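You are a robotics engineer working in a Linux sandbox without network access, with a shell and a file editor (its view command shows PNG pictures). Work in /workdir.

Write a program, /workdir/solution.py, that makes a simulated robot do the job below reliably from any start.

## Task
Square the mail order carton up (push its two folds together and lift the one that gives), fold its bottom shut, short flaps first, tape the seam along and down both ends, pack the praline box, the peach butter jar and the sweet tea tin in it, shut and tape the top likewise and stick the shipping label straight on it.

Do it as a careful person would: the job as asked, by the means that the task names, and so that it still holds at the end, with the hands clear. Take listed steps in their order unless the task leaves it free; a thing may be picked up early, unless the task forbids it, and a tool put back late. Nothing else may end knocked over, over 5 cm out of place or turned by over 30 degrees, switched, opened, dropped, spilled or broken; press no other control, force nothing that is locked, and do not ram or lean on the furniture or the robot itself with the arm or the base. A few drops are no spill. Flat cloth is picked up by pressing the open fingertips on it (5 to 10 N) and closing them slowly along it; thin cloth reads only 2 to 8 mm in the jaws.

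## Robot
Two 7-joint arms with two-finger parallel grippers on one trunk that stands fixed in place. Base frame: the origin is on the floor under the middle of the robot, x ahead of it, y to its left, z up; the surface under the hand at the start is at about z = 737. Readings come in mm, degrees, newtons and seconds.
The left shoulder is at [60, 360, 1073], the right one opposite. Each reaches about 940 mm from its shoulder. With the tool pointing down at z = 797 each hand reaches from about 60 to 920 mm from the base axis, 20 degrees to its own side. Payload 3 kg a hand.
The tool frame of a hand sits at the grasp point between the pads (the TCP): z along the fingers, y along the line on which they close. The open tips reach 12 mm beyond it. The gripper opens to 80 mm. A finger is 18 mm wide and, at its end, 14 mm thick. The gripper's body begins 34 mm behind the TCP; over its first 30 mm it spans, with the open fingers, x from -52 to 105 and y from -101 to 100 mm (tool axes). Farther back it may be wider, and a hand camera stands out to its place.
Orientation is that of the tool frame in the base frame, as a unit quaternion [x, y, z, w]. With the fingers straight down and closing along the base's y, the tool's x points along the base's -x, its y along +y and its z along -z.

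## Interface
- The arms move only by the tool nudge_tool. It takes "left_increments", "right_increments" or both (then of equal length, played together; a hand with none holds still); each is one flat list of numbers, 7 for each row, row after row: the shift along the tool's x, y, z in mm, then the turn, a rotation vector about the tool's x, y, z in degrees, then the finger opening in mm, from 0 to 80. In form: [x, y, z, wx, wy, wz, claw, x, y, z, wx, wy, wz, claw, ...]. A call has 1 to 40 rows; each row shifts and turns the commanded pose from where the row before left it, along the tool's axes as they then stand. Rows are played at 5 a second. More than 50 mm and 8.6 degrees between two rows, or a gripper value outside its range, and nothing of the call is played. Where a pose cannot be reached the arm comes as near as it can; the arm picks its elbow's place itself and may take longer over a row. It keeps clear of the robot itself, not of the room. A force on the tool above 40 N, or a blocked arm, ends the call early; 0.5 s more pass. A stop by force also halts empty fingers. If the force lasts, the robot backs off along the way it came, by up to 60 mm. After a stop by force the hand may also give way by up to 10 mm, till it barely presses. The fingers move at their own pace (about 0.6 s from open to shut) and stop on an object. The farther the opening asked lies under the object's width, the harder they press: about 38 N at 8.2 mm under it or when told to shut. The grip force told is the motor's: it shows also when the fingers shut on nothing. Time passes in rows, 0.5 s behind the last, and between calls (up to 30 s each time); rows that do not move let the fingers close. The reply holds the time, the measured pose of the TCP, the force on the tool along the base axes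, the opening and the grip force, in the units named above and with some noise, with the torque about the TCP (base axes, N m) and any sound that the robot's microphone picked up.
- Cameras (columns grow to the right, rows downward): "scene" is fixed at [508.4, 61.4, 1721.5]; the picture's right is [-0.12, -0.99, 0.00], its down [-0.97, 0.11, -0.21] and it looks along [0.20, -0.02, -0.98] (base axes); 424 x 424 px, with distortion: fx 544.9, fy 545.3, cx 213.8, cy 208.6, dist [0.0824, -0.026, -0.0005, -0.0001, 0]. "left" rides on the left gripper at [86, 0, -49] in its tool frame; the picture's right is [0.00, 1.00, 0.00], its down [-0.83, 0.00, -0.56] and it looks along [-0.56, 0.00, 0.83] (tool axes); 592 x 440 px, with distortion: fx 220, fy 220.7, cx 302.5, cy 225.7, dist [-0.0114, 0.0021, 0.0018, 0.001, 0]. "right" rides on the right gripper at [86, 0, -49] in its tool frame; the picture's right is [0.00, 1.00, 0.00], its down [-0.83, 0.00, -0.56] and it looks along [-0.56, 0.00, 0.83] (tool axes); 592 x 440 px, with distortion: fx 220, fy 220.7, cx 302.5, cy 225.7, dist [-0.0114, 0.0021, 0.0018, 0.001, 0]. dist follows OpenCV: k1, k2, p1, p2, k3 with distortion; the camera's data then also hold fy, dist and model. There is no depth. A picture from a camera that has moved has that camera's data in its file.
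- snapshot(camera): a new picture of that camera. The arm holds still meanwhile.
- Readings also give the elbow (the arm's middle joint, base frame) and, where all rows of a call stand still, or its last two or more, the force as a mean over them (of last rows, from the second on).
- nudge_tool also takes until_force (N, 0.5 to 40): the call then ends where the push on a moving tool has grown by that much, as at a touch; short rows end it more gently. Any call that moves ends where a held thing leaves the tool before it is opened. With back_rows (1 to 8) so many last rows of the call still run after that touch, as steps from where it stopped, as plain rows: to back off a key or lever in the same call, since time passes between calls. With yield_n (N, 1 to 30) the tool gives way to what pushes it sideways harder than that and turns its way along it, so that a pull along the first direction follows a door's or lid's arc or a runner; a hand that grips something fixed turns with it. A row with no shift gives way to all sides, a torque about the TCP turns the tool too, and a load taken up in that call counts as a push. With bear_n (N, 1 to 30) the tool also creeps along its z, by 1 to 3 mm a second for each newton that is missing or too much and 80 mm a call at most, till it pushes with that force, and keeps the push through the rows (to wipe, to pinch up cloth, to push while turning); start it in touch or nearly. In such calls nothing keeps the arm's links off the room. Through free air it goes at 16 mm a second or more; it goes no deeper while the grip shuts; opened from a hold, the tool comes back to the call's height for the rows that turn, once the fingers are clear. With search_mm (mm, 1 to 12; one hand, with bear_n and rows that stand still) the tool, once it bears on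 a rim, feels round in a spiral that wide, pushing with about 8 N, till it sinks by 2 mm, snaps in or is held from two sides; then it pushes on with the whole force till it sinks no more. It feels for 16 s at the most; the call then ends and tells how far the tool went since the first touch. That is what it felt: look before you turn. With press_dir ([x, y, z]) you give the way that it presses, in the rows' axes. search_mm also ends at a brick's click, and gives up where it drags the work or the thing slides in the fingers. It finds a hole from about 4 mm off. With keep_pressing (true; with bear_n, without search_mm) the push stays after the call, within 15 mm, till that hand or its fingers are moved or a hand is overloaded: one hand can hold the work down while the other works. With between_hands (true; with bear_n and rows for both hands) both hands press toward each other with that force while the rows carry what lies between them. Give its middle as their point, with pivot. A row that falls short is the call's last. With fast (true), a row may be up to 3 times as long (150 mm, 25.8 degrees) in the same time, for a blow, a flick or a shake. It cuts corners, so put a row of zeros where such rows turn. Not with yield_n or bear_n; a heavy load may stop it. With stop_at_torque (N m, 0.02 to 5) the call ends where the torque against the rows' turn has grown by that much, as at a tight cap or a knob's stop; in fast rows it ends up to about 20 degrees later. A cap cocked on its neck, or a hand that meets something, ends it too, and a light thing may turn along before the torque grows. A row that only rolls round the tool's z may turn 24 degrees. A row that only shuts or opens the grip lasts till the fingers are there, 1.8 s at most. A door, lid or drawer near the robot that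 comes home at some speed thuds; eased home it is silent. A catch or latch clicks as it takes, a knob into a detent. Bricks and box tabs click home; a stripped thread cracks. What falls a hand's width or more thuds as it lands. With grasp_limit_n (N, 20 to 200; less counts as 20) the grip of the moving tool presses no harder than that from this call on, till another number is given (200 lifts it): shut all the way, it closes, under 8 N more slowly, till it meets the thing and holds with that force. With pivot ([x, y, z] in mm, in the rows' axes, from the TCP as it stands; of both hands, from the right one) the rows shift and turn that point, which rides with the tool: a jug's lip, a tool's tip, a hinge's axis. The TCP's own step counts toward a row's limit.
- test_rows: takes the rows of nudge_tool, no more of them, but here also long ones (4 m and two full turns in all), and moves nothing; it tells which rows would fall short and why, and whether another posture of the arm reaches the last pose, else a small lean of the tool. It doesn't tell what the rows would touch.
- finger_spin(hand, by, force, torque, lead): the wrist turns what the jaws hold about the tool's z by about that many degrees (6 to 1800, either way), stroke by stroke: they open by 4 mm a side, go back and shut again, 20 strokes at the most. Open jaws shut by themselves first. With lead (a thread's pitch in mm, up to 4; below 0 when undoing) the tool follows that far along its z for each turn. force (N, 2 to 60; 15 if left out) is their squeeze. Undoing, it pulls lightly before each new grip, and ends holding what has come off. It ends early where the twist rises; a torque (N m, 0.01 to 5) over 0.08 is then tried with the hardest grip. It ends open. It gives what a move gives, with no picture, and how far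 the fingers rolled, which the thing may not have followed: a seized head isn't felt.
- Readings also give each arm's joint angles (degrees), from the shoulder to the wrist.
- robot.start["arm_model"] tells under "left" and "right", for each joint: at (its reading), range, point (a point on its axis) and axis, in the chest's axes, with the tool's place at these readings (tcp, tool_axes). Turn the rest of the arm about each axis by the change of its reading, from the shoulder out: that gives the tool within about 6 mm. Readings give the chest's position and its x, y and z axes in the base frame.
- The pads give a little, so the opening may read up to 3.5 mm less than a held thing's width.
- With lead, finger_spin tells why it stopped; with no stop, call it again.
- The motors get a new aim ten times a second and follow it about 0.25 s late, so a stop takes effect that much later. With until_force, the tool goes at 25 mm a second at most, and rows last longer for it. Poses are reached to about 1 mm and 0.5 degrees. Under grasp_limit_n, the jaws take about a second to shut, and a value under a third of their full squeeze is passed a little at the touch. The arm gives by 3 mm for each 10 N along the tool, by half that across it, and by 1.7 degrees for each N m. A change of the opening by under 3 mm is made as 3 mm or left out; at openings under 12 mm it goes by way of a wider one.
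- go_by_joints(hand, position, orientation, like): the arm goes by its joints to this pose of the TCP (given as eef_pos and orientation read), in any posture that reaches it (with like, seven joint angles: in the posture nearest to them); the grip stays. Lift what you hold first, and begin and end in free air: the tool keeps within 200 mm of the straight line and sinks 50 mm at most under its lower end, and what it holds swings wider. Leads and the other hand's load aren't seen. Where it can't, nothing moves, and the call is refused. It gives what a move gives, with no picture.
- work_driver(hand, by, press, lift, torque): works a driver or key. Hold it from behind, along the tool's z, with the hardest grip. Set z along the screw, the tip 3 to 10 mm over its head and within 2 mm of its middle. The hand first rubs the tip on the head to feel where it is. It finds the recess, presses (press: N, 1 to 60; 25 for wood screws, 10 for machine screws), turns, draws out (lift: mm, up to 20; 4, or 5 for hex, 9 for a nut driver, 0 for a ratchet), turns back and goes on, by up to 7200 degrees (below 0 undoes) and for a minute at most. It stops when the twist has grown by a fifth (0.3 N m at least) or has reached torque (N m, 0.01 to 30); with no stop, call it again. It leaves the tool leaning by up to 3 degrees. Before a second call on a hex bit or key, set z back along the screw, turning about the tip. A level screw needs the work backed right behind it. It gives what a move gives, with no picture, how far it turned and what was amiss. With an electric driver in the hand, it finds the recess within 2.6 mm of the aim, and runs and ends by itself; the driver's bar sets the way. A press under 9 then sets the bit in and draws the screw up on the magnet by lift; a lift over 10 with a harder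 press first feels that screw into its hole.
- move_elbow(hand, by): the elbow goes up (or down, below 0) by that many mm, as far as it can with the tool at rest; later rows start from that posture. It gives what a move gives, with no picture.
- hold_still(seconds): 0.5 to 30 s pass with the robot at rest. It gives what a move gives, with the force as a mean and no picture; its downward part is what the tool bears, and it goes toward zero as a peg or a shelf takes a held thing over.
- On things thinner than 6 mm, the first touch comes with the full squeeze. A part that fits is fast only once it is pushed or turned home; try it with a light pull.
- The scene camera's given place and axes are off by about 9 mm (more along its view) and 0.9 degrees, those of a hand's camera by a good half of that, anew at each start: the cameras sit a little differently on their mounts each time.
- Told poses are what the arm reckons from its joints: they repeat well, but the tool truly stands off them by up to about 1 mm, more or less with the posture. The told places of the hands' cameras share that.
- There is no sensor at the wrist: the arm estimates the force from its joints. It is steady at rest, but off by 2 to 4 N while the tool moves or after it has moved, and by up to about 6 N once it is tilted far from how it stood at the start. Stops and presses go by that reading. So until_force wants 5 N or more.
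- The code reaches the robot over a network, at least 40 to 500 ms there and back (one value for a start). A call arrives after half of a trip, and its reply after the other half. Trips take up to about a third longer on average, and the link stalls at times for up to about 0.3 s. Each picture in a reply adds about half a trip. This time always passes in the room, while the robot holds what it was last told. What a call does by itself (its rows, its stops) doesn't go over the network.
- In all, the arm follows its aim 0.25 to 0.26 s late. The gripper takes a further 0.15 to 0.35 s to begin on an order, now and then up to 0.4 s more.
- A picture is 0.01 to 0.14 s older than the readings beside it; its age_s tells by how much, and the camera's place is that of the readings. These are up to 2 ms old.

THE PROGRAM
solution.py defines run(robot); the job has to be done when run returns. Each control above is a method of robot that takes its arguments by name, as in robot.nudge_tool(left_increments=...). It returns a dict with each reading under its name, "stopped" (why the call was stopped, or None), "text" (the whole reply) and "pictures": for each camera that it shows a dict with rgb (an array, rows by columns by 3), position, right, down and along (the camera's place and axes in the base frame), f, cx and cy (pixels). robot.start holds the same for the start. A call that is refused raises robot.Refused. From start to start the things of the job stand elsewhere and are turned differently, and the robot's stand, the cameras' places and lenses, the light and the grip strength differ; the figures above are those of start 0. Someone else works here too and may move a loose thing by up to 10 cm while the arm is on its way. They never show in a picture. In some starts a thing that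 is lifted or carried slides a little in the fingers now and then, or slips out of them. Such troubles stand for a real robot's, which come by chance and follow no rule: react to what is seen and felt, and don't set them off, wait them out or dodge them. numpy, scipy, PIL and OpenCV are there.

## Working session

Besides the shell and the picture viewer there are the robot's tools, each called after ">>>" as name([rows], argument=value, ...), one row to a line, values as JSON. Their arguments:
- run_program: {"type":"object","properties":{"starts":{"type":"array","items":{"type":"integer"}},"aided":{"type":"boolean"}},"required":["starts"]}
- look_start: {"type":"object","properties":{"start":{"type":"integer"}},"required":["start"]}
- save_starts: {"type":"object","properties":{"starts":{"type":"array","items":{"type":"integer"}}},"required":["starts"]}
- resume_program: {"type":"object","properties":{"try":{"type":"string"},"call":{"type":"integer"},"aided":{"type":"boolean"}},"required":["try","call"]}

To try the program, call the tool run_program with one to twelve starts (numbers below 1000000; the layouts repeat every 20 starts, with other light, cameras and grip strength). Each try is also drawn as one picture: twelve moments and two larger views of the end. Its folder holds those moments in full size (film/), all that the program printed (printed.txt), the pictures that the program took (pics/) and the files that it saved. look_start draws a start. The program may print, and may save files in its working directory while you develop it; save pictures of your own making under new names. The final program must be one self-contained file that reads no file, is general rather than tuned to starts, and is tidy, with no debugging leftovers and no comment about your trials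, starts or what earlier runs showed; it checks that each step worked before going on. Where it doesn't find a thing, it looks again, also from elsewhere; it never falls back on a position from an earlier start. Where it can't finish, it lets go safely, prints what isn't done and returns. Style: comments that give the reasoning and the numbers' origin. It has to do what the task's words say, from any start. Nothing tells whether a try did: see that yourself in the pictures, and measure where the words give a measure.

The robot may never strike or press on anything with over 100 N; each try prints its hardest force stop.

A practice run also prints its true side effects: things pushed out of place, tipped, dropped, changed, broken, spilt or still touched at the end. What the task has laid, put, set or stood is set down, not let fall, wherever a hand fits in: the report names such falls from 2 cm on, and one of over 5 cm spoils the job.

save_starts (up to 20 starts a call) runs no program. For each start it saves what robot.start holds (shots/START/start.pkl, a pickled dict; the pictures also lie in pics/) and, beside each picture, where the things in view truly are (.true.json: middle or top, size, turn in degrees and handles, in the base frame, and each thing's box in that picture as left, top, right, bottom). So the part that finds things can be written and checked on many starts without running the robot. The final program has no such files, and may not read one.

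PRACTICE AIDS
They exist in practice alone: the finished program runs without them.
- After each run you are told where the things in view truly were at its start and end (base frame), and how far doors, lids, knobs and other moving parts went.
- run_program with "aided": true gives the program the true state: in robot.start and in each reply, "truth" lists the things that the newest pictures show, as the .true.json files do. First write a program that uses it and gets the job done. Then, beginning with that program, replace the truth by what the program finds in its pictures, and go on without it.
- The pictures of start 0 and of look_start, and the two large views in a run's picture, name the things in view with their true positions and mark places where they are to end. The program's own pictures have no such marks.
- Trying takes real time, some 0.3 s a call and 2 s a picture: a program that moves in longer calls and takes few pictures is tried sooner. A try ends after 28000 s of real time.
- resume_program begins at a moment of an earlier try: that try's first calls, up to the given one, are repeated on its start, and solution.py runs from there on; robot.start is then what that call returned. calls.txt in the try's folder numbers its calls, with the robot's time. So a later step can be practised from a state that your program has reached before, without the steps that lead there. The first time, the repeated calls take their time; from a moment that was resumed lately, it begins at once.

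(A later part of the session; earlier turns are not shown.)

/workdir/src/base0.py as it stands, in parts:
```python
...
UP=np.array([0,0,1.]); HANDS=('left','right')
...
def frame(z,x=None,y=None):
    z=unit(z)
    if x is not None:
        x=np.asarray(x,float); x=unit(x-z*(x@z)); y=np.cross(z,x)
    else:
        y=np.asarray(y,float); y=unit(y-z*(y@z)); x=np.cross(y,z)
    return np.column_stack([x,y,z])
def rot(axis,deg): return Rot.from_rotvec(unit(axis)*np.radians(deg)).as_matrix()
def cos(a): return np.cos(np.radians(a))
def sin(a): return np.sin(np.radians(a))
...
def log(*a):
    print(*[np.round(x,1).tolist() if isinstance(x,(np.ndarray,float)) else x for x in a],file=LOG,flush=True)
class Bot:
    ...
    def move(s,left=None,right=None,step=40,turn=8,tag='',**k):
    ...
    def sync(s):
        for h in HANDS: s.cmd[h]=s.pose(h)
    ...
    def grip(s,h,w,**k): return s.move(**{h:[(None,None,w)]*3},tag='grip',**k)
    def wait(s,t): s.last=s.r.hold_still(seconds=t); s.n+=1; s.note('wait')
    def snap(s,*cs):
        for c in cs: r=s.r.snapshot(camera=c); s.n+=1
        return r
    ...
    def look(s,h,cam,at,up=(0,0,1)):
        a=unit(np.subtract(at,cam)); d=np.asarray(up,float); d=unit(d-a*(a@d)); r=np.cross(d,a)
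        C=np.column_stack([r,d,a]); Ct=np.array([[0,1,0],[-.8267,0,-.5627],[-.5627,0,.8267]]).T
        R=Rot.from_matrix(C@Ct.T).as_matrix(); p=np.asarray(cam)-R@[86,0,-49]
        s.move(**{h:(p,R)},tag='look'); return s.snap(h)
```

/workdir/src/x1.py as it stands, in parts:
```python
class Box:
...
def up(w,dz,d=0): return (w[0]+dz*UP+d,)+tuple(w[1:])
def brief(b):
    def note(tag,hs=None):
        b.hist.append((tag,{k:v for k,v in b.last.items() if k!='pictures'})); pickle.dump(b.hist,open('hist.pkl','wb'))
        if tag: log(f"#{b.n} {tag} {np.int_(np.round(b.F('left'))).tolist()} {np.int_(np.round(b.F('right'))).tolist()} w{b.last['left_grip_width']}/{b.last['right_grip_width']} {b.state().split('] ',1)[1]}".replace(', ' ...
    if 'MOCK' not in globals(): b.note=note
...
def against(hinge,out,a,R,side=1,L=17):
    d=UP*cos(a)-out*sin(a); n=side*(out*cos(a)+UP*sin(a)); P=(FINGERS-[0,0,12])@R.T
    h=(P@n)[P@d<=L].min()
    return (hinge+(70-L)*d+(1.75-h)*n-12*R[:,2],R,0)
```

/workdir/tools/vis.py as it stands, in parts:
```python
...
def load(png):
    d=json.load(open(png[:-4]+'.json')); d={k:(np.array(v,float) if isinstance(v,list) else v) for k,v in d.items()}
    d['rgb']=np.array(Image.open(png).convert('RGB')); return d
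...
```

>>> resume_program(try="035_start1", call=256, aided=true)

```text
start 1: the program ran to its end; ended at 552 s after 14 calls; force stops 0; side effects: none; picture: runs/037_start1/film.png
truly, at the start (base frame, mm): mail order carton middle [709.0, -55.0, 744.0], turned -94.0 degrees; praline box middle [729.0, 164.0, 763.0], turned -61.0 degrees; mail order carton inside top [665.0, -52.0, 816.0], turned -94.0 degrees; peach butter jar middle [605.0, -369.0, 776.0], turned -84.0 degrees; sweet tea tin middle [617.0, 191.0, 776.0], turned -99.0 degrees; shipping label middle [832.0, 143.0, 818.0], turned -94.0 degrees; mail order carton back bottom flap middle [615.0, -189.0, 753.0], turned to 0.0 degrees (shut 90.0, open 0.0); mail order carton front bottom flap middle [623.0, -50.0, 744.0], turned to 0.0 degrees (shut 90.0, open 0.0); mail order carton back wall middle [701.0, -195.0, 753.0], turned to 178.0 degrees (shut 90.0, open 0.0); label feeder middle [863.0, 141.0, 780.0], turned -94.0 degrees; mail order carton left bottom flap middle [629.0, -20.0, 751.0], turned to 0.0 degrees (shut 90.0, open 0.0); mail order carton left wall middle [711.0, -25.0, 751.0], turned to 2.0 degrees (shut 90.0, open 0.0); mail order carton left top flap middle [794.0, -30.0, 751.0], turned to 0.0 degrees (shut 90.0, open 0.0); mail order carton back top flap middle [787.0, -200.0, 753.0], turned to 0.0 degrees (shut 90.0, open 0.0)
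truly, at the end (base frame, mm): mail order carton middle [669.0, -137.0, 795.0], turned 179.0 degrees; praline box middle [707.0, -68.0, 770.0], turned 179.0 degrees; mail order carton inside top [669.0, -65.0, 750.0], turned 179.0 degrees; peach butter jar middle [612.0, -97.0, 783.0], turned -90.0 degrees; sweet tea tin middle [612.0, -31.0, 783.0], turned -90.0 degrees; shipping label middle [832.0, 143.0, 818.0], turned -94.0 degrees; mail order carton front top flap middle [669.0, -128.0, 880.0], turned to 14.9 degrees (shut 90.0, open 0.0); mail order carton back top flap middle [670.0, -14.0, 875.0], turned to 36.0 degrees (shut 90.0, open 0.0); mail order carton back wall middle [670.0, 7.0, 795.0], turned to 90.2 degrees (shut 90.0, open 0.0); mail order carton left top flap middle [771.0, -66.0, 877.0], turned to 0.9 degrees (shut 90.0, open 0.0); mail order carton right top flap middle [538.0, -64.0, 863.0], turned to -54.4 degrees (shut 90.0, open 0.0); mail order carton back bottom flap middle [670.0, -29.0, 744.0], turned to 90.0 degrees (shut 90.0, open 0.0); mail order carton front bottom flap middle [669.0, -101.0, 744.0], turned to 90.0 degrees (shut 90.0, open 0.0); mail order carton right wall middle [567.0, -64.0, 795.0], turned to 89.8 degrees (shut 90.0, open 0.0); mail order carton left wall middle [771.0, -66.0, 795.0], turned to 89.8 degrees (shut 90.0, open 0.0); mail order carton right bottom flap middle [603.0, -64.0, 748.0], turned to 89.7 degrees (shut 90.0, open 0.0)
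truly, parts that move: mail order carton back bottom flap turns from 90 (shut) to 0 (open) degrees: 0 at the start, 0 to 90.1 on the way, 90 at the end; mail order carton front bottom flap turns from 90 (shut) to 0 (open) degrees: 0 at the start, 0 to 90.1 on the way, 90 at the end; mail order carton back wall turns from 90 (shut) to 0 (open) degrees: 178 at the start, 90.2 to 178 on the way, 90.2 at the end; mail order carton left bottom flap turns from 90 (shut) to 0 (open) degrees: 0 at the start, 0 to 89.8 on the way, 89.7 at the end; mail order carton left wall turns from 90 (shut) to 0 (open) degrees: 2 at the start, 2 to 89.8 on the way, 89.8 at the end; mail order carton left top flap turns from 90 (shut) to 0 (open) degrees: 0 at the start, -0.6 to 0.9 on the way, 0.9 at the end; mail order carton back top flap turns from 90 (shut) to 0 (open) degrees: 0 at the start, -66.3 to 86 on the way, 36 at the end; mail order carton front top flap turns from 90 (shut) to 0 (open) degrees: -66.5 at the start, -66.5 to 64.2 on the way, 14.9 at the end
```

```bash
cd /workdir && cat runs/037_start1/log.txt
```

```text
#2 under [-2,1,0] [-1,-3,0] w0.0/0.0 t[0 ? -66 -66] ton [666,-138,795] y178 t90  
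#3 l-15 [-1,3,1] [-2,-5,-2] w0.0/0.0 t[0 -54 -15 -15] ton [666,-138,795] y178 t90  
#4 wait [-1,3,1] [-2,-4,-2] w0.0/0.0 t[0 -54 -15 -15] ton [666,-138,795] y178 t90  
#5 back [-1,2,0] [-1,-2,1] w0.0/0.0 t[0 ? -35 -34] ton [666,-138,795] y178 t90  
#6 l10 [-1,3,0] [0,-6,0] w0.0/0.0 t[0 -54 10 10] ton [666,-138,795] y178 t90  
#7 wait [-1,3,0] [-1,-6,0] w0.0/0.0 t[0 -54 10 10] ton [666,-138,795] y178 t90  
#8 back [-3,1,0] [0,-1,1] w0.0/0.0 t[0 ? -9 -9] ton [666,-138,795] y178 t90  
#9 l45 [-1,5,0] [-1,-5,1] w0.0/0.0 t[0 -54 44 44] ton [666,-138,795] y178 t90  
#10 wait [-1,3,0] [-1,-5,1] w0.0/0.0 t[0 -54 44 45] ton [666,-138,795] y178 t90  
#11 back [-2,1,1] [-1,-1,-1] w0.0/0.0 t[0 -54 7 7] ton [666,-138,795] y178 t90  
#12 l90 [-1,4,5] [-5,-12,32] w0.0/0.0 t[-1 -54 64 86] ton [669,-137,795] y179 t90  
#13 wait [0,3,4] [-5,-12,31] w0.0/0.0 t[-0 -54 64 86] ton [669,-137,795] y179 t90  
#14 back [-1,0,1] [0,-1,0] w0.0/0.0 t[1 -54 15 36] ton [669,-137,795] y179 t90  
```

```bash
cd /workdir && cat > exp/e32.py <<'E'
def run(robot):
    b=Bot(robot); brief(b); b.snap('scene'); B=Box(b,743.); ex,ey=B.ex,B.ey; H=103
    lean=lambda s,l,p=0:rot(ey,-p)@frame(-UP*cos(l)-s*ey*sin(l),x=s*ey)
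    RS=lean(1,13); S=lambda dz:(B(42,77,H+2+dz)-RS@[8.7,0,12],RS,80)
    SS=lambda a,dz=0,dx=0:up(against(B(-102,-25,H-3.5),-ex,a,lean(-1,15,np.interp(a,[0,90],[20,0]))),dz,-dx*ex)
    b.move(left=[S(80),S(30),S(10)],right=[(B(-100,-130,H+130),None,0),SS(-66,70,35),SS(-66,0,35)],step=25); b.move(left=S(-10),step=3,tag='hold')
    for a,e in((-66,10),(10,50)): b.move(right=[SS(a) for a in np.linspace(a,e,9)],tag=f's{e}')
    b.move(right=[SS(a) for a in (57,65,70)],tag='s70')
    b.move(left=[S(60),up(S(90),0,80*ey)])
    b.move(right=[SS(a) for a in (80,90,100,108)],tag='s108')
    b.wait(3); b.move(right=[SS(a) for a in (90,70,50,35)]+[SS(35,35)],tag='off')
    RF=lambda a:lean(-1,12,np.interp(a,[0,50],[8,0]))
    def F(a,dz=0):
        d=UP*cos(a)-ex*sin(a); n=ex*cos(a)+UP*sin(a)
        return (B(100,-15,H-3.5+dz)+(70-np.interp(a,[0,20,60],[5,5,0]))*d+3.5*n-RF(a)@[8.7,0,12],RF(a),0)
    b.move(right=[F(0,30),F(0,10)],step=25); b.move(right=F(0),step=3,tag='on')
    for a,e in((0,40),(40,100)): b.move(right=[F(a) for a in np.linspace(a,e,12)],tag=f'f{e}')
    b.wait(2); b.move(right=[F(a) for a in (80,65,50)]+[F(50,25)],step=10,tag='off')
    RM=lean(-1,25); M=lambda dz:(B(-5,-25,H+dz)-RM@[8.7,0,12],RM,80)
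    b.move(right=[M(75)]*4); b.snap('right'); b.move(right=M(-6),step=8,tag='both')
    LS=lambda s,a,dz=0,dy=0:up(against(B(-s*55,s*71.7,H),s*ey,a,lean(s,35)),dz,s*dy*ey)
    b.move(left=[LS(1,-85,70,35),LS(1,-85,0,35),LS(1,-85)],step=25,tag='under')
    for a,e in((-85,0),(0,50),(50,92)): b.move(left=[LS(1,a) for a in np.linspace(a,e,10)],tag=f'l{e}')
    b.move(right=[M(70),LS(-1,-85,80,35),LS(-1,-85,0,35),LS(-1,-85)],left=LS(1,90,-6),step=20,tag='under')
    for a,e in((-85,0),(0,50),(50,92)): b.move(right=[LS(-1,a) for a in np.linspace(a,e,10)],tag=f'r{e}')
    b.move(right=LS(-1,90,-6)); b.snap('left')
    RH=frame(-UP*cos(50)+ex*sin(50),x=UP); Hd=lambda y,dz:(B(-72,y,H+1.75+dz)-RH@[-8.7,0,12],RH,52)
    b.move(left=[LS(1,a) for a in(75,60,45,30)]+[LS(1,30,40),(B(-120,90,H+110),frame(-UP+.5*ex,x=ey),52),Hd(14,90)],tag='over'); b.snap('left')
    b.move(left=[Hd(14,50),Hd(12,25),Hd(0,5)],step=6,tag='down'); b.move(left=Hd(0,-8),step=3,tag='hold')
    b.move(right=[LS(-1,90,60),(B(0,-250,300),frame(-UP,x=-ey),60)],tag='away'); b.snap('left','scene')
E
cat src/base0.py src/x1.py exp/e32.py > solution.py;  python tools/mock.py 035_start1 256
```

```text
mock done 73
```

>>> resume_program(try="035_start1", call=256, aided=true)

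```text
start 1: the program ran to its end; ended at 593 s after 36 calls; force stops 0; side effects: mo carton back top is still touched; mo carton front top is still touched; picture: runs/038_start1/film.png
truly, at the start (base frame, mm): mail order carton middle [709.0, -55.0, 744.0], turned -94.0 degrees; praline box middle [729.0, 164.0, 763.0], turned -61.0 degrees; mail order carton inside top [665.0, -52.0, 816.0], turned -94.0 degrees; peach butter jar middle [605.0, -369.0, 776.0], turned -84.0 degrees; sweet tea tin middle [617.0, 191.0, 776.0], turned -99.0 degrees; shipping label middle [832.0, 143.0, 818.0], turned -94.0 degrees; mail order carton back bottom flap middle [615.0, -189.0, 753.0], turned to 0.0 degrees (shut 90.0, open 0.0); mail order carton front bottom flap middle [623.0, -50.0, 744.0], turned to 0.0 degrees (shut 90.0, open 0.0); mail order carton back wall middle [701.0, -195.0, 753.0], turned to 178.0 degrees (shut 90.0, open 0.0); label feeder middle [863.0, 141.0, 780.0], turned -94.0 degrees; mail order carton left bottom flap middle [629.0, -20.0, 751.0], turned to 0.0 degrees (shut 90.0, open 0.0); mail order carton left wall middle [711.0, -25.0, 751.0], turned to 2.0 degrees (shut 90.0, open 0.0); mail order carton left top flap middle [794.0, -30.0, 751.0], turned to 0.0 degrees (shut 90.0, open 0.0); mail order carton back top flap middle [787.0, -200.0, 753.0], turned to 0.0 degrees (shut 90.0, open 0.0)
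truly, at the end (base frame, mm): mail order carton middle [672.0, -142.0, 795.0], turned 177.0 degrees; praline box middle [712.0, -72.0, 770.0], turned 177.0 degrees; mail order carton inside top [676.0, -70.0, 750.0], turned 177.0 degrees; shipping label middle [832.0, 143.0, 818.0], turned -94.0 degrees; mail order carton right top flap middle [610.0, -67.0, 842.0], turned to 90.0 degrees (shut 90.0, open 0.0); mail order carton right wall middle [574.0, -65.0, 795.0], turned to 89.7 degrees (shut 90.0, open 0.0); mail order carton back top flap middle [677.0, -34.0, 845.0], turned to 90.3 degrees (shut 90.0, open 0.0); mail order carton front top flap middle [674.0, -106.0, 845.0], turned to 90.3 degrees (shut 90.0, open 0.0); mail order carton back wall middle [679.0, 2.0, 795.0], turned to 90.3 degrees (shut 90.0, open 0.0); mail order carton left top flap middle [742.0, -74.0, 842.0], turned to 90.0 degrees (shut 90.0, open 0.0); mail order carton left wall middle [777.0, -75.0, 795.0], turned to 89.7 degrees (shut 90.0, open 0.0); red tape gun middle [741.0, -444.0, 772.0], turned 6.0 degrees; label feeder middle [863.0, 141.0, 780.0], turned -94.0 degrees
truly, parts that move: mail order carton back bottom flap turns from 90 (shut) to 0 (open) degrees: 0 at the start, 0 to 90.1 on the way, 90 at the end; mail order carton front bottom flap turns from 90 (shut) to 0 (open) degrees: 0 at the start, 0 to 90.1 on the way, 90 at the end; mail order carton back wall turns from 90 (shut) to 0 (open) degrees: 178 at the start, 90.2 to 178 on the way, 90.3 at the end; mail order carton left bottom flap turns from 90 (shut) to 0 (open) degrees: 0 at the start, 0 to 89.8 on the way, 89.7 at the end; mail order carton left wall turns from 90 (shut) to 0 (open) degrees: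 2 at the start, 2 to 89.8 on the way, 89.7 at the end; mail order carton left top flap turns from 90 (shut) to 0 (open) degrees: 0 at the start, -7.1 to 97.3 on the way, 90 at the end; mail order carton back top flap turns from 90 (shut) to 0 (open) degrees: 0 at the start, -100.4 to 90.3 on the way, 90.3 at the end; mail order carton front top flap turns from 90 (shut) to 0 (open) degrees: -66.5 at the start, -75 to 90.3 on the way, 90.3 at the end
```

```bash
cd /workdir && cat runs/038_start1/log.txt; tail -1 runs/038_start1/calls.txt
```

```text
#3 hold [-5,5,14] [0,-2,0] w79.4/0.0 t[-1 -64 ? -99] ton [668,-141,795] y177 t90  
#4 s10 [2,4,12] [-4,-2,-1] w78.7/0.0 t[-1 5 -66 -100] ton [672,-141,795] y177 t90  
#5 s50 [2,4,12] [-4,0,0] w78.7/0.0 t[-1 46 -66 -100] ton [672,-141,795] y177 t90  
#6 s70 [2,4,12] [-4,-1,3] w78.7/0.0 t[-1 67 -66 -100] ton [672,-141,795] y177 t90  
#8 s108 [0,1,0] [-3,0,6] w79.7/0.0 t[-1 104 -68 -66] ton [672,-141,795] y177 t90  
#9 wait [0,1,0] [-2,0,7] w79.7/0.0 t[-1 104 -68 -66] ton [672,-141,795] y177 t90  
#10 off [-1,1,0] [-2,0,-1] w79.7/0.0 t[-1 59 -66 -66] ton [672,-141,795] y177 t90  
#12 on [-1,1,0] [-1,0,7] w79.7/0.0 t[-1 59 -66 -66] ton [672,-141,795] y177 t90  
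#13 f40 [0,1,0] [3,-1,4] w79.7/0.0 t[37 59 -66 -66] ton [672,-141,795] y177 t90  
#14 f100 [-1,1,0] [-4,-1,3] w79.7/0.0 t[97 60 -66 -66] ton [672,-141,795] y177 t90  
#15 wait [0,1,0] [-3,-1,2] w79.7/0.0 t[97 60 -66 -66] ton [672,-141,795] y177 t90  
#16 off [0,1,0] [-1,0,0] w79.7/0.0 t[54 59 -66 -66] ton [672,-141,795] y177 t90  
#19 both [1,2,-1] [-3,-2,8] w79.7/79.4 t[90 91 -75 -66] ton [672,-141,795] y177 t90  
#20 under [0,2,2] [-2,-1,7] w0.0/79.7 t[91 91 -75 -66] ton [672,-141,795] y177 t90  
#21 l0 [-1,3,0] [-2,-1,7] w0.0/79.7 t[91 91 -75 -2] ton [672,-141,795] y177 t90  
#22 l50 [-1,4,1] [-2,-1,7] w0.0/79.7 t[91 91 -75 48] ton [672,-141,795] y177 t90  
#23 l92 [-2,4,4] [-2,-2,7] w0.0/79.7 t[90 91 -75 90] ton [672,-141,795] y177 t90  
#24 under [-4,3,12] [-1,-3,0] w0.0/0.0 t[90 90 -66 90] ton [673,-141,795] y177 t90  
#25 r0 [-4,2,13] [0,-4,-2] w0.0/0.0 t[90 90 4 90] ton [672,-142,795] y177 t90  
#26 r50 [-3,2,12] [-1,-5,2] w0.0/0.0 t[90 90 51 90] ton [672,-142,795] y177 t90  
#27 r92 [-3,2,12] [1,-5,5] w0.0/0.0 t[90 90 89 90] ton [672,-142,795] y177 t90  
#30 over [0,0,-1] [-3,-7,11] w52.2/0.0 t[90 90 90 43] ton [672,-142,795] y177 t90  
#32 down [0,-1,4] [-2,-6,10] w52.2/0.0 t[90 90 90 81] ton [672,-142,795] y177 t90  
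#33 hold [-1,0,17] [-2,-6,10] w51.8/0.0 t[90 90 90 90] ton [672,-142,795] y177 t90  
#34 away [-2,-2,15] [0,-1,0] w51.8/59.8 t[90 90 90 90] ton [672,-142,795] y177 t90  
292 593.2 s snapshot
```

```bash
cd /workdir && python - <<'E'
import pickle,glob,numpy as np
for r in sorted(glob.glob('runs/02[4-9]*'))+sorted(glob.glob('runs/03[01]*')):
    try: H=pickle.load(open(r+'/hist.pkl','rb'))
    except: continue
    if not any(x.get('heard') for g,x in H): continue
    if r[5:8] not in('026','027','030','025'): continue
    print(r); print(' | '.join(f"{g} {np.int_(np.round(x['right_contact_force']))[[0,2]].tolist()} w{x['right_grip_width']} {x.get('heard') or ''}".replace(', ',',') for g,x in H if x['right_grip_force']>5 and x['right_grip_width']>15))
E
```

```text
runs/025_start1
grip [-2,1] w22.1  | press [-1,2] w22.1  |  [-1,-5] w22.1  |  [-2,-5] w22.1  |  [-1,-6] w22.1  |  [0,-3] w22.1  |  [3,-5] w22.1  | press [5,-7] w22.1  | z-40 [3,-7] w22.1 rip | z-20 [2,-6] w22.1  | z0 [0,-4] w22.1 rip | corner [0,-6] w22.1  | x80 [2,3] w22.1 rip | x50 [2,5] w22.1 rip | x20 [2,6] w22.1 rip
runs/027_start1
hold [-2,8] w22.1  | x [0,2] w22.4 rip,rip | x [-1,0] w22.4 rip,rip,rip | corner [-5,-2] w22.1 rip | z-25 [-3,-5] w22.1  | z-55 [-4,-3] w22.1 snap,rip,snap,rip,snap
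```

```bash
cd /workdir && cat > exp/e33.py <<'E'
def run(robot):
    b=Bot(robot); b.snap('scene'); B=Box(b,743.); ex,ey=B.ex,B.ey; H=103; b.g['left']=52
    T=H+1.75; W=103.75
    def note(tag):
        b.hist.append((tag,{k:v for k,v in b.last.items() if k!='pictures'})); pickle.dump(b.hist,open('hist.pkl','wb'))
        if tag: log(f"{b.n} {tag} {np.round(b.F('right'),1)[[0,2]].tolist()} {b.last['right_ft_torque'][1]} w{b.last['right_grip_width']} L{b.F('left')[2]:.0f} {np.int_(b.T().get('carton',dict(centre=[0]))['centre'][:2]).tolist()}".replace(', ',','),b.last.get('heard') or '')
    if 'MOCK' not in globals(): b.note=note
    lean=lambda s,l,p=0:rot(ey,-p)@frame(-UP*cos(l)-s*ey*sin(l),x=s*ey)
    g=np.array([741,-444,772.]); X=np.array([cos(6),sin(6),0]); Y=np.cross(UP,X); be=12
    gp=g-38*X-17*Y+1*UP; RG=frame(-UP*cos(be)+X*sin(be),x=-X)
    b.cmd['left']=(b.cmd['left'][0]-7*UP,b.cmd['left'][1])
    b.move(right=[(gp+150*UP,RG,60),(gp+15*UP,RG,60)],step=30); b.snap('right')
    b.move(right=(gp,RG,60),step=3,tag='down')
    roller=RG.T@(g+141.5*X-50.5*Y-gp)
    b.grip('right',0); b.snap('right')
    b.move(right=(gp+30*UP,RG),step=5,tag='lift')
    b.move(right=(gp+250*UP-30*X,RG),step=20)
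    def G(x,z,a,y=0):
        Xg=ex*cos(a)-UP*sin(a); R=frame(ey*cos(be)+Xg*sin(be),x=-Xg); return (B(x,y,T+z)-R@roller,R)
    b.move(right=[G(W+50,60,60,-150),G(W+35,20,75)],turn=6); log(b.last['right_joint angles']); b.snap('left')
    b.move(right=G(W+28,-50,75),step=10)
    for d in(20,16,13,10,8,6): b.move(right=G(W+d,-50,75),step=3,tag=f'd{d}')
    for z in(-30,-2): b.move(right=G(W+6,z,75),step=4,tag=f'z{z}')
    b.move(right=[G(W+12,6,75),G(W+8,14,75),G(W-6,14,75),G(W-6,9,75)],step=3,tag='corner'); b.snap('left')
    for x in(60,17): b.move(right=G(x,8,75),step=5,tag=f'x{x}')
    RS=lean(1,35); S=lambda dz:(B(-20,58,T+dz)-RS@[8.7,0,12],RS,80)
    p,R=b.cmd['left']; b.move(left=[(p+40*UP,R),(B(-80,90,T+70),frame(-UP+.4*ex-.5*ey,x=ey),80),S(40),S(8)],step=25)
    b.move(left=S(-9),step=3,tag='hold')
    b.move(right=G(-20,7,60),step=5,turn=2,tag='x'); b.snap('left')
    b.move(right=G(-95,6,50),step=5,turn=2,tag='x')
    b.move(right=[G(-W-15*sin(t),15*cos(t),50-t/3) for t in(0,30,60,90)]+[G(-W-18,-15,15)],step=3,turn=3,tag='corner'); b.snap('left')
    for d in(15,12,10,8): b.move(right=G(-W-d,-15,15),step=3,tag=f'd{d}')
    for z in(-32,-50): b.move(right=G(-W-8,z,15),step=4,tag=f'z{z}')
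    for a in(30,38,45,50,55,60,65):
        b.move(right=G(-W-9-max(0,26*cos(116-a)-12),-50,a),turn=2,tag=f'a{a}')
        if 'snap' in str(b.last.get('heard')): break
    b.move(right=G(-W-50,-50,a),step=4,tag='away')
    b.move(right=[G(-W-50,60,a),G(-W,80,a,-250)],left=S(100),tag='away')
    b.move(right=[(gp+200*UP,RG),(gp+20*UP,RG)],turn=6)
    b.move(right=(gp,RG),step=3,tag='back'); b.grip('right',70)
    b.move(right=[(gp+150*UP,RG),(B(-80,-250,280),frame(-UP,x=-ey))])
    b.look('left',B(-260,60,T+90),B(-80,0,T-40)); b.move(left=(B(-50,250,280),frame(-UP,x=ey))); b.snap('scene')
E
cat src/base0.py src/x1.py exp/e33.py > solution.py;  python tools/mock.py 038_start1 292
```

```text
mock done 108
```

>>> resume_program(try="038_start1", call=292, aided=true)

```text
start 1: the program ran to its end; ended at 705 s after 52 calls; force stops 0; side effects: none; picture: runs/039_start1/film.png
truly, at the start (base frame, mm): mail order carton middle [709.0, -55.0, 744.0], turned -94.0 degrees; praline box middle [729.0, 164.0, 763.0], turned -61.0 degrees; mail order carton inside top [665.0, -52.0, 816.0], turned -94.0 degrees; peach butter jar middle [605.0, -369.0, 776.0], turned -84.0 degrees; sweet tea tin middle [617.0, 191.0, 776.0], turned -99.0 degrees; shipping label middle [832.0, 143.0, 818.0], turned -94.0 degrees; mail order carton back bottom flap middle [615.0, -189.0, 753.0], turned to 0.0 degrees (shut 90.0, open 0.0); mail order carton front bottom flap middle [623.0, -50.0, 744.0], turned to 0.0 degrees (shut 90.0, open 0.0); mail order carton back wall middle [701.0, -195.0, 753.0], turned to 178.0 degrees (shut 90.0, open 0.0); label feeder middle [863.0, 141.0, 780.0], turned -94.0 degrees; mail order carton left bottom flap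 middle [629.0, -20.0, 751.0], turned to 0.0 degrees (shut 90.0, open 0.0); mail order carton left wall middle [711.0, -25.0, 751.0], turned to 2.0 degrees (shut 90.0, open 0.0); mail order carton left top flap middle [794.0, -30.0, 751.0], turned to 0.0 degrees (shut 90.0, open 0.0); mail order carton back top flap middle [787.0, -200.0, 753.0], turned to 0.0 degrees (shut 90.0, open 0.0)
truly, at the end (base frame, mm): mail order carton middle [672.0, -142.0, 795.0], turned 177.0 degrees; praline box middle [712.0, -72.0, 770.0], turned 177.0 degrees; mail order carton inside top [676.0, -70.0, 750.0], turned 177.0 degrees; shipping label middle [832.0, 143.0, 818.0], turned -94.0 degrees; mail order carton back top flap middle [678.0, -22.0, 872.0], turned to 41.6 degrees (shut 90.0, open 0.0); mail order carton front top flap middle [673.0, -119.0, 873.0], turned to 40.7 degrees (shut 90.0, open 0.0); mail order carton back wall middle [679.0, 2.0, 795.0], turned to 90.3 degrees (shut 90.0, open 0.0); mail order carton right top flap middle [610.0, -67.0, 844.0], turned to 86.0 degrees (shut 90.0, open 0.0); mail order carton left top flap middle [742.0, -74.0, 844.0], turned to 85.9 degrees (shut 90.0, open 0.0); red tape gun middle [743.0, -445.0, 772.0], turned 6.0 degrees; mail order carton right wall middle [574.0, -65.0, 795.0], turned to 89.7 degrees (shut 90.0, open 0.0); label feeder middle [863.0, 141.0, 780.0], turned -94.0 degrees; mail order carton back bottom flap middle [677.0, -34.0, 744.0], turned to 90.0 degrees (shut 90.0, open 0.0); mail order carton front bottom flap middle [674.0, -106.0, 744.0], turned to 90.0 degrees (shut 90.0, open 0.0); mail order carton left wall middle [777.0, -75.0, 795.0], turned to 89.7 degrees (shut 90.0, open 0.0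)
truly, parts that move: mail order carton back bottom flap turns from 90 (shut) to 0 (open) degrees: 0 at the start, 0 to 90.1 on the way, 90 at the end; mail order carton front bottom flap turns from 90 (shut) to 0 (open) degrees: 0 at the start, 0 to 90.1 on the way, 90 at the end; mail order carton back wall turns from 90 (shut) to 0 (open) degrees: 178 at the start, 90.2 to 178 on the way, 90.3 at the end; mail order carton left bottom flap turns from 90 (shut) to 0 (open) degrees: 0 at the start, 0 to 89.8 on the way, 89.7 at the end; mail order carton left wall turns from 90 (shut) to 0 (open) degrees: 2 at the start, 2 to 89.8 on the way, 89.7 at the end; mail order carton left top flap turns from 90 (shut) to 0 (open) degrees: 0 at the start, -7.1 to 97.3 on the way, 85.9 at the end; mail order carton back top flap turns from 90 (shut) to 0 (open) degrees: 0 at the start, -100.4 to 90.4 on the way, 41.6 at the end; mail order carton front top flap turns from 90 (shut) to 0 (open) degrees: -66.5 at the start, -75 to 90.3 on the way, 40.7 at the end
```

```bash
cd /workdir && cat runs/039_start1/log.txt; tail -1 runs/039_start1/calls.txt
```

```text
4 down [-1.9,1.0] 0.15 w59.8 L15 [672,-142] 
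5 grip [-3.2,0.3] -0.05 w22.1 L15 [672,-142] 
7 lift [-0.6,-5.3] 0.39 w22.1 L16 [672,-142] 
[-15.4, 48.6, 37.3, 77.9, 62.2, 57.9, 50.3]
12 d20 [0.5,-6.0] 0.28 w22.1 L16 [672,-142] 
13 d16 [3.0,-4.8] -0.05 w22.1 L16 [672,-142] 
14 d13 [5.7,-6.3] -0.33 w22.1 L16 [672,-142] 
15 d10 [5.3,-7.1] -0.53 w22.1 L16 [672,-142] 
16 d8 [5.3,-5.4] -0.54 w22.4 L16 [672,-142] 
17 d6 [7.1,-5.3] -0.45 w22.7 L16 [672,-142] 
18 z-30 [1.1,-7.7] -0.2 w22.7 L16 [672,-142] 
19 z-2 [0.8,-5.7] -0.15 w22.7 L16 [672,-142] 
20 corner [-0.5,2.6] 0.58 w22.1 L16 [672,-142] 
22 x60 [1.2,4.8] -0.05 w22.1 L16 [672,-142] 
23 x17 [1.5,6.1] -0.12 w22.1 L16 [672,-142] 
25 hold [-1.3,5.7] 0.07 w22.1 L22 [672,-142] 
26 x [0.3,1.8] -0.08 w22.4 L21 [672,-142] 
28 x [0.9,-1.1] -0.34 w22.4 L22 [672,-142] 
30 corner [-2.0,-5.2] 0.55 w22.1 L22 [672,-142] 
32 d15 [-2.0,-5.9] 0.36 w22.1 L23 [672,-142] 
33 d12 [-2.6,-6.9] 0.25 w22.1 L23 [672,-142] 
34 d10 [-2.1,-7.9] 0.38 w22.1 L23 [672,-142] 
35 d8 [-2.9,-5.9] 0.57 w22.1 L22 [672,-142] 
36 z-32 [-2.6,-4.3] 0.72 w22.1 L22 [672,-142] 
37 z-50 [-3.3,-5.7] 0.54 w22.1 L22 [672,-142] 
38 a30 [-2.3,-7.2] 0.3 w22.1 L22 [672,-142] rip
39 a38 [-1.4,-7.1] 0.36 w22.1 L22 [672,-142] 
40 a45 [-1.7,-7.3] 0.47 w22.1 L23 [672,-142] 
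41 a50 [0.0,-8.0] 0.4 w22.1 L23 [672,-142] 
42 a55 [-4.4,-5.2] 0.56 w22.1 L22 [672,-142] snap
43 away [0.0,-6.0] 0.46 w22.1 L22 [672,-142] 
44 away [-1.0,-6.3] 0.39 w22.1 L0 [672,-142] 
46 back [-1.0,0.7] -0.03 w22.1 L0 [672,-142] 
47 grip [-1.7,0.5] -0.04 w70.4 L0 [672,-142] 
49 look [-0.3,-0.7] 0.08 w70.4 L1 [672,-142] 
344 704.5 s snapshot
```

```bash
cd /workdir && ls runs/039_start1/pics runs/025_start1/pics | grep png | tr '\n' ' '; cat tools/sheet.py
```

```text
161_left.png 166_right.png 172_right.png 173_scene.png 175_left.png 178_left.png 183_left.png 188_scene.png 189_left.png 190_right.png 356_scene.png 357_scene.png 359_right.png 362_right.png 366_left.png 378_left.png 384_left.png 389_left.png 409_left.png 411_scene.png import sys,glob
from PIL import Image,ImageDraw
def sheet(files,out,cols=3,scale=1.0,rot=True,crop=None):
    ims=[]
    for f in files:
        im=Image.open(f).convert('RGB')
        if rot and ('left' in f or 'right' in f): im=im.rotate(180)
        if crop: im=im.crop(crop)
        im=im.resize((int(im.width*scale),int(im.height*scale)),Image.LANCZOS)
        ImageDraw.Draw(im).text((3,3),f.split('/')[-1],fill=(0,255,255)); ims.append(im)
    w=max(i.width for i in ims);h=max(i.height for i in ims)
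    W=Image.new('RGB',(w*min(cols,len(ims)),h*((len(ims)+cols-1)//cols)))
    for i,im in enumerate(ims): W.paste(im,(w*(i%cols),h*(i//cols)))
    W.save(out)
if __name__=='__main__':
    sheet(sys.argv[3:],'tmp/a.png',int(sys.argv[1]),float(sys.argv[2]))
```

```bash
cd /workdir && python - <<'E'
from PIL import Image
A='runs/025_start1/pics/';B='runs/039_start1/pics/'
W=Image.new('RGB',(1280,640))
for i,f in enumerate([A+'173_scene.png',A+'175_left.png',A+'183_left.png',A+'189_left.png',B+'411_scene.png',B+'366_left.png',B+'378_left.png',B+'384_left.png']):
    im=Image.open(f).convert('RGB')
    if 'left' in f: im=im.rotate(180).crop((210,130,370,290) if i<7 else (140,100,440,400))
    else: im=im.crop((124,60,424,360))
    W.paste(im.resize((320,320),Image.LANCZOS),(320*(i%4),320*(i//4)))
W.save('tmp/a.png')
E
```

```text
(no output)
```

View /workdir/tmp/a.png

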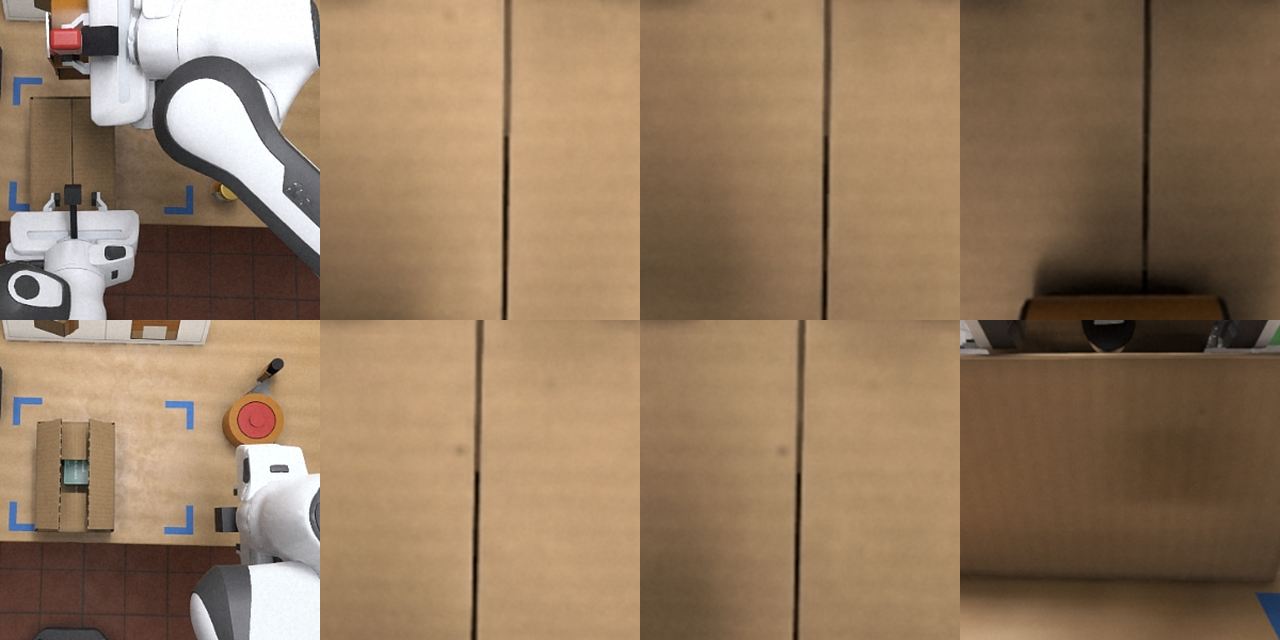

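```bash
cd /workdir && python - <<'E'
from PIL import Image
A='runs/025_start1/pics/';B='runs/039_start1/pics/'
W=Image.new('RGB',(1280,640))
for i,f in enumerate([A+'172_right.png',A+'175_left.png',A+'183_left.png',A+'189_left.png',B+'409_left.png',B+'366_left.png',B+'378_left.png',B+'389_left.png']):
    im=Image.open(f).convert('RGB')
    im=im.crop((202,0,402,200)) if i%4 and i<7 else im.crop((76,0,516,440))
    W.paste(im.resize((320,320),Image.LANCZOS).point(lambda v:255*(v/255)**.7),(320*(i%4),320*(i//4)))
W.save('tmp/a.png')
E
```

```text
(no output)
```

View /workdir/tmp/a.png

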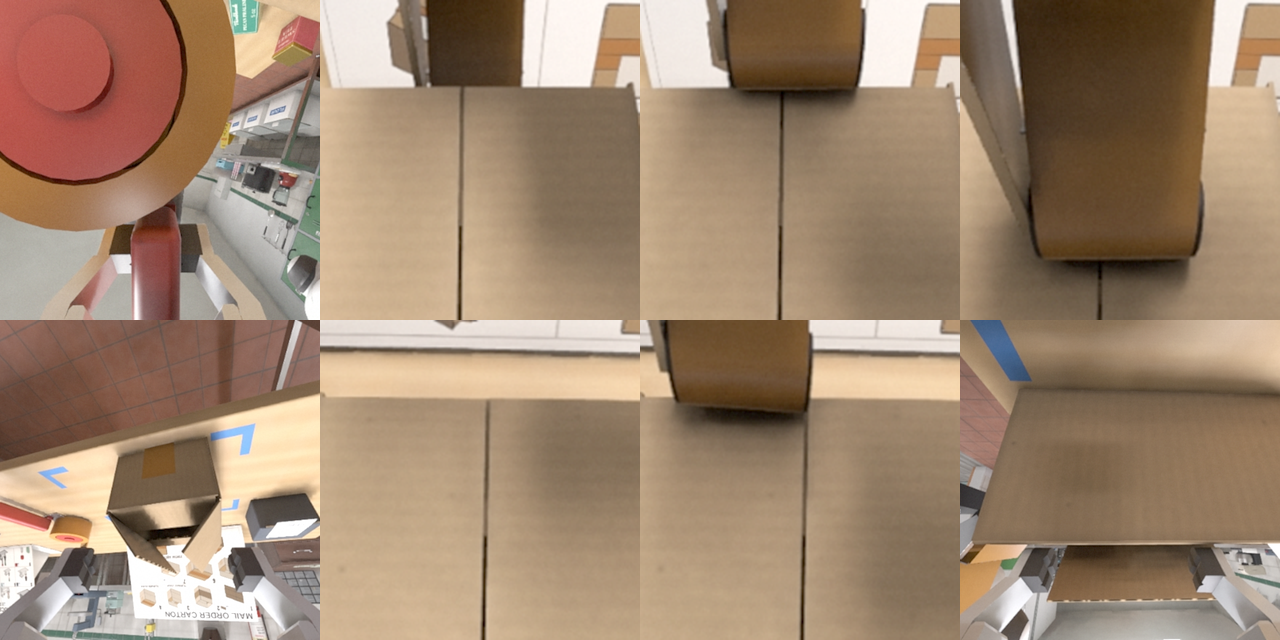

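```bash
cd /workdir && sed -i 's/be=12$/be=20/; s/RG=frame(-UP\*cos(be)+X\*sin(be),x=-X)/RG=frame(-UP*cos(be)+X*sin(be),x=-X)/; s/G(W+35,20,75)\],turn=6)/G(W-10,22,75)],turn=6)/; s/b.move(right=G(W+28,-50,75),step=10)/b.move(right=[G(W+30,22,75),G(W+28,-50,75)],step=10)/' exp/e33.py; cat src/base0.py src/x1.py exp/e33.py > solution.py;  python tools/mock.py 038_start1 292
```

```text
mock done 109
```

>>> resume_program(try="038_start1", call=292, aided=true)

```text
start 1: the program crashed; ended at 607 s after 8 calls; force stops 0; side effects: mo carton back top is still touched; mo carton front top is still touched; picture: runs/040_start1/film.png
truly, at the start (base frame, mm): mail order carton middle [709.0, -55.0, 744.0], turned -94.0 degrees; praline box middle [729.0, 164.0, 763.0], turned -61.0 degrees; mail order carton inside top [665.0, -52.0, 816.0], turned -94.0 degrees; peach butter jar middle [605.0, -369.0, 776.0], turned -84.0 degrees; sweet tea tin middle [617.0, 191.0, 776.0], turned -99.0 degrees; shipping label middle [832.0, 143.0, 818.0], turned -94.0 degrees; mail order carton back bottom flap middle [615.0, -189.0, 753.0], turned to 0.0 degrees (shut 90.0, open 0.0); mail order carton front bottom flap middle [623.0, -50.0, 744.0], turned to 0.0 degrees (shut 90.0, open 0.0); mail order carton back wall middle [701.0, -195.0, 753.0], turned to 178.0 degrees (shut 90.0, open 0.0); label feeder middle [863.0, 141.0, 780.0], turned -94.0 degrees; mail order carton left bottom flap middle [629.0, -20.0, 751.0], turned to 0.0 degrees (shut 90.0, open 0.0); mail order carton left wall middle [711.0, -25.0, 751.0], turned to 2.0 degrees (shut 90.0, open 0.0); mail order carton left top flap middle [794.0, -30.0, 751.0], turned to 0.0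 degrees (shut 90.0, open 0.0); mail order carton back top flap middle [787.0, -200.0, 753.0], turned to 0.0 degrees (shut 90.0, open 0.0)
truly, at the end (base frame, mm): mail order carton middle [672.0, -142.0, 795.0], turned 177.0 degrees; praline box middle [712.0, -72.0, 770.0], turned 177.0 degrees; mail order carton inside top [676.0, -70.0, 750.0], turned 177.0 degrees; shipping label middle [832.0, 143.0, 818.0], turned -94.0 degrees; mail order carton right top flap middle [610.0, -67.0, 842.0], turned to 89.5 degrees (shut 90.0, open 0.0); mail order carton right wall middle [574.0, -65.0, 795.0], turned to 89.7 degrees (shut 90.0, open 0.0); mail order carton back top flap middle [677.0, -34.0, 848.0], turned to 86.8 degrees (shut 90.0, open 0.0); mail order carton front top flap middle [674.0, -106.0, 848.0], turned to 86.6 degrees (shut 90.0, open 0.0); mail order carton back wall middle [679.0, 2.0, 795.0], turned to 90.3 degrees (shut 90.0, open 0.0); red tape gun middle [746.0, -473.0, 772.0], turned 10.0 degrees; mail order carton left top flap middle [742.0, -74.0, 842.0], turned to 89.4 degrees (shut 90.0, open 0.0); mail order carton left wall middle [777.0, -75.0, 795.0], turned to 89.7 degrees (shut 90.0, open 0.0); label feeder middle [863.0, 141.0, 780.0], turned -94.0 degrees
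truly, parts that move: mail order carton back bottom flap turns from 90 (shut) to 0 (open) degrees: 0 at the start, 0 to 0 on the way, 0 at the end; mail order carton front bottom flap turns from 90 (shut) to 0 (open) degrees: 0 at the start, 0 to 0 on the way, 0 at the end; mail order carton back wall turns from 90 (shut) to 0 (open) degrees: 178 at the start, 90.3 to 178 on the way, 90.3 at the end; mail order carton left bottom flap turns from 90 (shut) to 0 (open) degrees: 0 at the start, 0 to 0 on the way, 0 at the end; mail order carton left wall turns from 90 (shut) to 0 (open) degrees: 2 at the start, 2 to 89.7 on the way, 89.7 at the end; mail order carton left top flap turns from 90 (shut) to 0 (open) degrees: 0 at the start, 0 to 90 on the way, 89.4 at the end; mail order carton back top flap turns from 90 (shut) to 0 (open) degrees: 0 at the start, 0 to 90.3 on the way, 86.8 at the end; mail order carton right top flap turns from 90 (shut) to 0 (open) degrees: 90 at the start, 89.5 to 90 on the way, 89.5 at the end
Traceback (most recent call last):
  File "solution.py", line 121, in run
    b.move(right=(gp+250*UP-30*X,RG),step=20)
    ~~~~~~^^^^^^^^^^^^^^^^^^^^^^^^^^^^^^^^^^^
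  File "solution.py", line 62, in move
    if s.last['stopped'] and 'until_force' not in k: raise RuntimeError(s.last['stopped'])
                                                     ^^^^^^^^^^^^^^^^^^^^^^^^^^^^^^^^^^^^^
RuntimeError: stopped in row 5 (right hand): the held thing left the tool; the commanded pose is now the measured one
```

```bash
cd /workdir && cat runs/040_start1/log.txt; tail -1 runs/040_start1/calls.txt
```

```text
4 down [-1.7,0.3] 0.08 w59.8 L15 [672,-142] 
5 grip [-0.2,0.3] 0.17 w22.1 L15 [672,-142] 
7 lift [-1.5,-6.5] 0.11 w22.1 L16 [672,-142] 
300 606.8 s nudge_tool
```

```bash
cd /workdir && python - <<'E'
s=open('exp/e33.py').read()
a=s.index("    g=np.array([741"); e=s.index("    def G(")
s=s[:a]+'''    be=20; LH=(b.cmd['left'][0]-7*UP,b.cmd['left'][1]); b.cmd['left']=LH
    for k in range(3):
        t=b.T().get('red tape gun') or dict(centre=[741,-444,772.],yaw=6); g=np.array(t['centre']); X=np.array([cos(t['yaw']),sin(t['yaw']),0]); Y=np.cross(UP,X)
        gp=g-38*X-17*Y+1*UP; RG=frame(-UP*cos(be)+X*sin(be),x=-X)
        b.move(right=[(gp+150*UP,RG,60),(gp+15*UP,RG,60)],left=LH,step=30)
        b.move(right=(gp,RG,60),step=3,tag='down')
        roller=RG.T@(g+141.5*X-50.5*Y-gp)
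        b.grip('right',0); b.snap('right')
        try:
            b.move(right=(gp+30*UP,RG),step=5,tag='lift'); b.snap('right')
            b.move(right=(gp+250*UP-30*X,RG),step=20); b.snap('right'); break
        except RuntimeError: log('slipped'); b.sync(); b.move(right=(gp+250*UP-30*X,RG,60)); b.snap('right'); b.wait(.5)
'''+s[e:]
open('exp/e33.py','w').write(s)
E
cat src/base0.py src/x1.py exp/e33.py > solution.py;  python tools/mock.py 038_start1 292
```

```text
mock done 109
```

>>> resume_program(try="038_start1", call=292, aided=true)

```text
start 1: the program crashed; ended at 645 s after 27 calls; force stops 0; side effects: mo carton back top is still touched; mo gun is still touched; picture: runs/041_start1/film.png
truly, at the start (base frame, mm): mail order carton middle [709.0, -55.0, 744.0], turned -94.0 degrees; praline box middle [729.0, 164.0, 763.0], turned -61.0 degrees; mail order carton inside top [665.0, -52.0, 816.0], turned -94.0 degrees; peach butter jar middle [605.0, -369.0, 776.0], turned -84.0 degrees; sweet tea tin middle [617.0, 191.0, 776.0], turned -99.0 degrees; shipping label middle [832.0, 143.0, 818.0], turned -94.0 degrees; mail order carton back bottom flap middle [615.0, -189.0, 753.0], turned to 0.0 degrees (shut 90.0, open 0.0); mail order carton front bottom flap middle [623.0, -50.0, 744.0], turned to 0.0 degrees (shut 90.0, open 0.0); mail order carton back wall middle [701.0, -195.0, 753.0], turned to 178.0 degrees (shut 90.0, open 0.0); label feeder middle [863.0, 141.0, 780.0], turned -94.0 degrees; mail order carton left bottom flap middle [629.0, -20.0, 751.0], turned to 0.0 degrees (shut 90.0, open 0.0); mail order carton left wall middle [711.0, -25.0, 751.0], turned to 2.0 degrees (shut 90.0, open 0.0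); mail order carton left top flap middle [794.0, -30.0, 751.0], turned to 0.0 degrees (shut 90.0, open 0.0); mail order carton back top flap middle [787.0, -200.0, 753.0], turned to 0.0 degrees (shut 90.0, open 0.0)
truly, at the end (base frame, mm): mail order carton middle [673.0, -142.0, 795.0], turned 177.0 degrees; praline box middle [713.0, -72.0, 770.0], turned 177.0 degrees; mail order carton inside top [676.0, -71.0, 750.0], turned 177.0 degrees; shipping label middle [832.0, 143.0, 818.0], turned -94.0 degrees; mail order carton back top flap middle [678.0, -33.0, 855.0], turned to 74.4 degrees (shut 90.0, open 0.0); mail order carton back wall middle [680.0, 1.0, 795.0], turned to 90.3 degrees (shut 90.0, open 0.0); mail order carton right top flap middle [610.0, -67.0, 843.0], turned to 88.7 degrees (shut 90.0, open 0.0); red tape gun middle [623.0, -67.0, 921.0], turned -9.0 degrees; mail order carton left top flap middle [742.0, -74.0, 843.0], turned to 88.5 degrees (shut 90.0, open 0.0); mail order carton front top flap middle [674.0, -124.0, 876.0], turned to 30.4 degrees (shut 90.0, open 0.0); mail order carton right wall middle [575.0, -65.0, 795.0], turned to 89.7 degrees (shut 90.0, open 0.0); label feeder middle [863.0, 141.0, 780.0], turned -94.0 degrees; carton leaflet middle [1063.0, -147.0, 875.0], turned -94.0 degrees
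truly, parts that move: mail order carton back bottom flap turns from 90 (shut) to 0 (open) degrees: 0 at the start, 0 to 0 on the way, 0 at the end; mail order carton front bottom flap turns from 90 (shut) to 0 (open) degrees: 0 at the start, 0 to 90 on the way, 90 at the end; mail order carton back wall turns from 90 (shut) to 0 (open) degrees: 178 at the start, 90.3 to 178 on the way, 90.3 at the end; mail order carton left bottom flap turns from 90 (shut) to 0 (open) degrees: 0 at the start, 0 to 0 on the way, 0 at the end; mail order carton left wall turns from 90 (shut) to 0 (open) degrees: 2 at the start, 2 to 89.7 on the way, 89.7 at the end; mail order carton left top flap turns from 90 (shut) to 0 (open) degrees: 0 at the start, 0 to 90 on the way, 88.5 at the end; mail order carton back top flap turns from 90 (shut) to 0 (open) degrees: 0 at the start, 0 to 90.3 on the way, 74.4 at the end; mail order carton right top flap turns from 90 (shut) to 0 (open) degrees: 90 at the start, 88.7 to 90 on the way, 88.7 at the end
Traceback (most recent call last):
  File "solution.py", line 136, in run
    b.move(right=G(-20,7,60),step=5,turn=2,tag='x'); b.snap('left')
    ~~~~~~^^^^^^^^^^^^^^^^^^^^^^^^^^^^^^^^^^^^^^^^^
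  File "solution.py", line 62, in move
    if s.last['stopped'] and 'until_force' not in k: raise RuntimeError(s.last['stopped'])
                                                     ^^^^^^^^^^^^^^^^^^^^^^^^^^^^^^^^^^^^^
RuntimeError: stopped in row 14 (right hand): the held thing left the tool; the commanded pose is now the measured one
```

```bash
cd /workdir && cat runs/041_start1/log.txt; tail -1 runs/041_start1/calls.txt
```

```text
3 down [-0.9,2.2] 0.23 w59.8 L16 [672,-142] 
4 grip [-1.8,2.0] 0.15 w22.1 L15 [672,-142] 
6 lift [0.8,-6.1] 0.31 w22.1 L16 [672,-142] 
[-18.7, 37.7, 39.4, 92.5, 62.9, 48.4, 50.0]
13 d20 [1.4,-5.4] 0.31 w21.8 L16 [672,-142] 
14 d16 [0.8,-5.8] 0.38 w21.8 L16 [672,-142] 
15 d13 [1.4,-7.6] 0.41 w21.8 L16 [672,-142] 
16 d10 [1.4,-6.3] 0.06 w21.8 L17 [672,-142] 
17 d8 [3.4,-6.0] -0.06 w21.8 L16 [672,-142] 
18 d6 [3.5,-6.9] -0.29 w21.8 L16 [672,-142] 
19 z-30 [1.7,-7.7] -0.3 w21.8 L16 [672,-142] 
20 z-2 [1.5,-7.7] 0.02 w21.8 L17 [672,-142] 
21 corner [-0.3,-3.3] 0.19 w21.8 L16 [672,-142] 
23 x60 [2.4,1.9] -0.02 w21.8 L15 [672,-142] 
24 x17 [0.4,2.3] -0.27 w21.8 L16 [672,-142] 
26 hold [-0.5,1.5] -0.12 w24.0 L22 [672,-142] 
27 x [-1.5,-1.5] 0.07 w0.0 L10 [673,-142] 
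319 645.4 s nudge_tool
```

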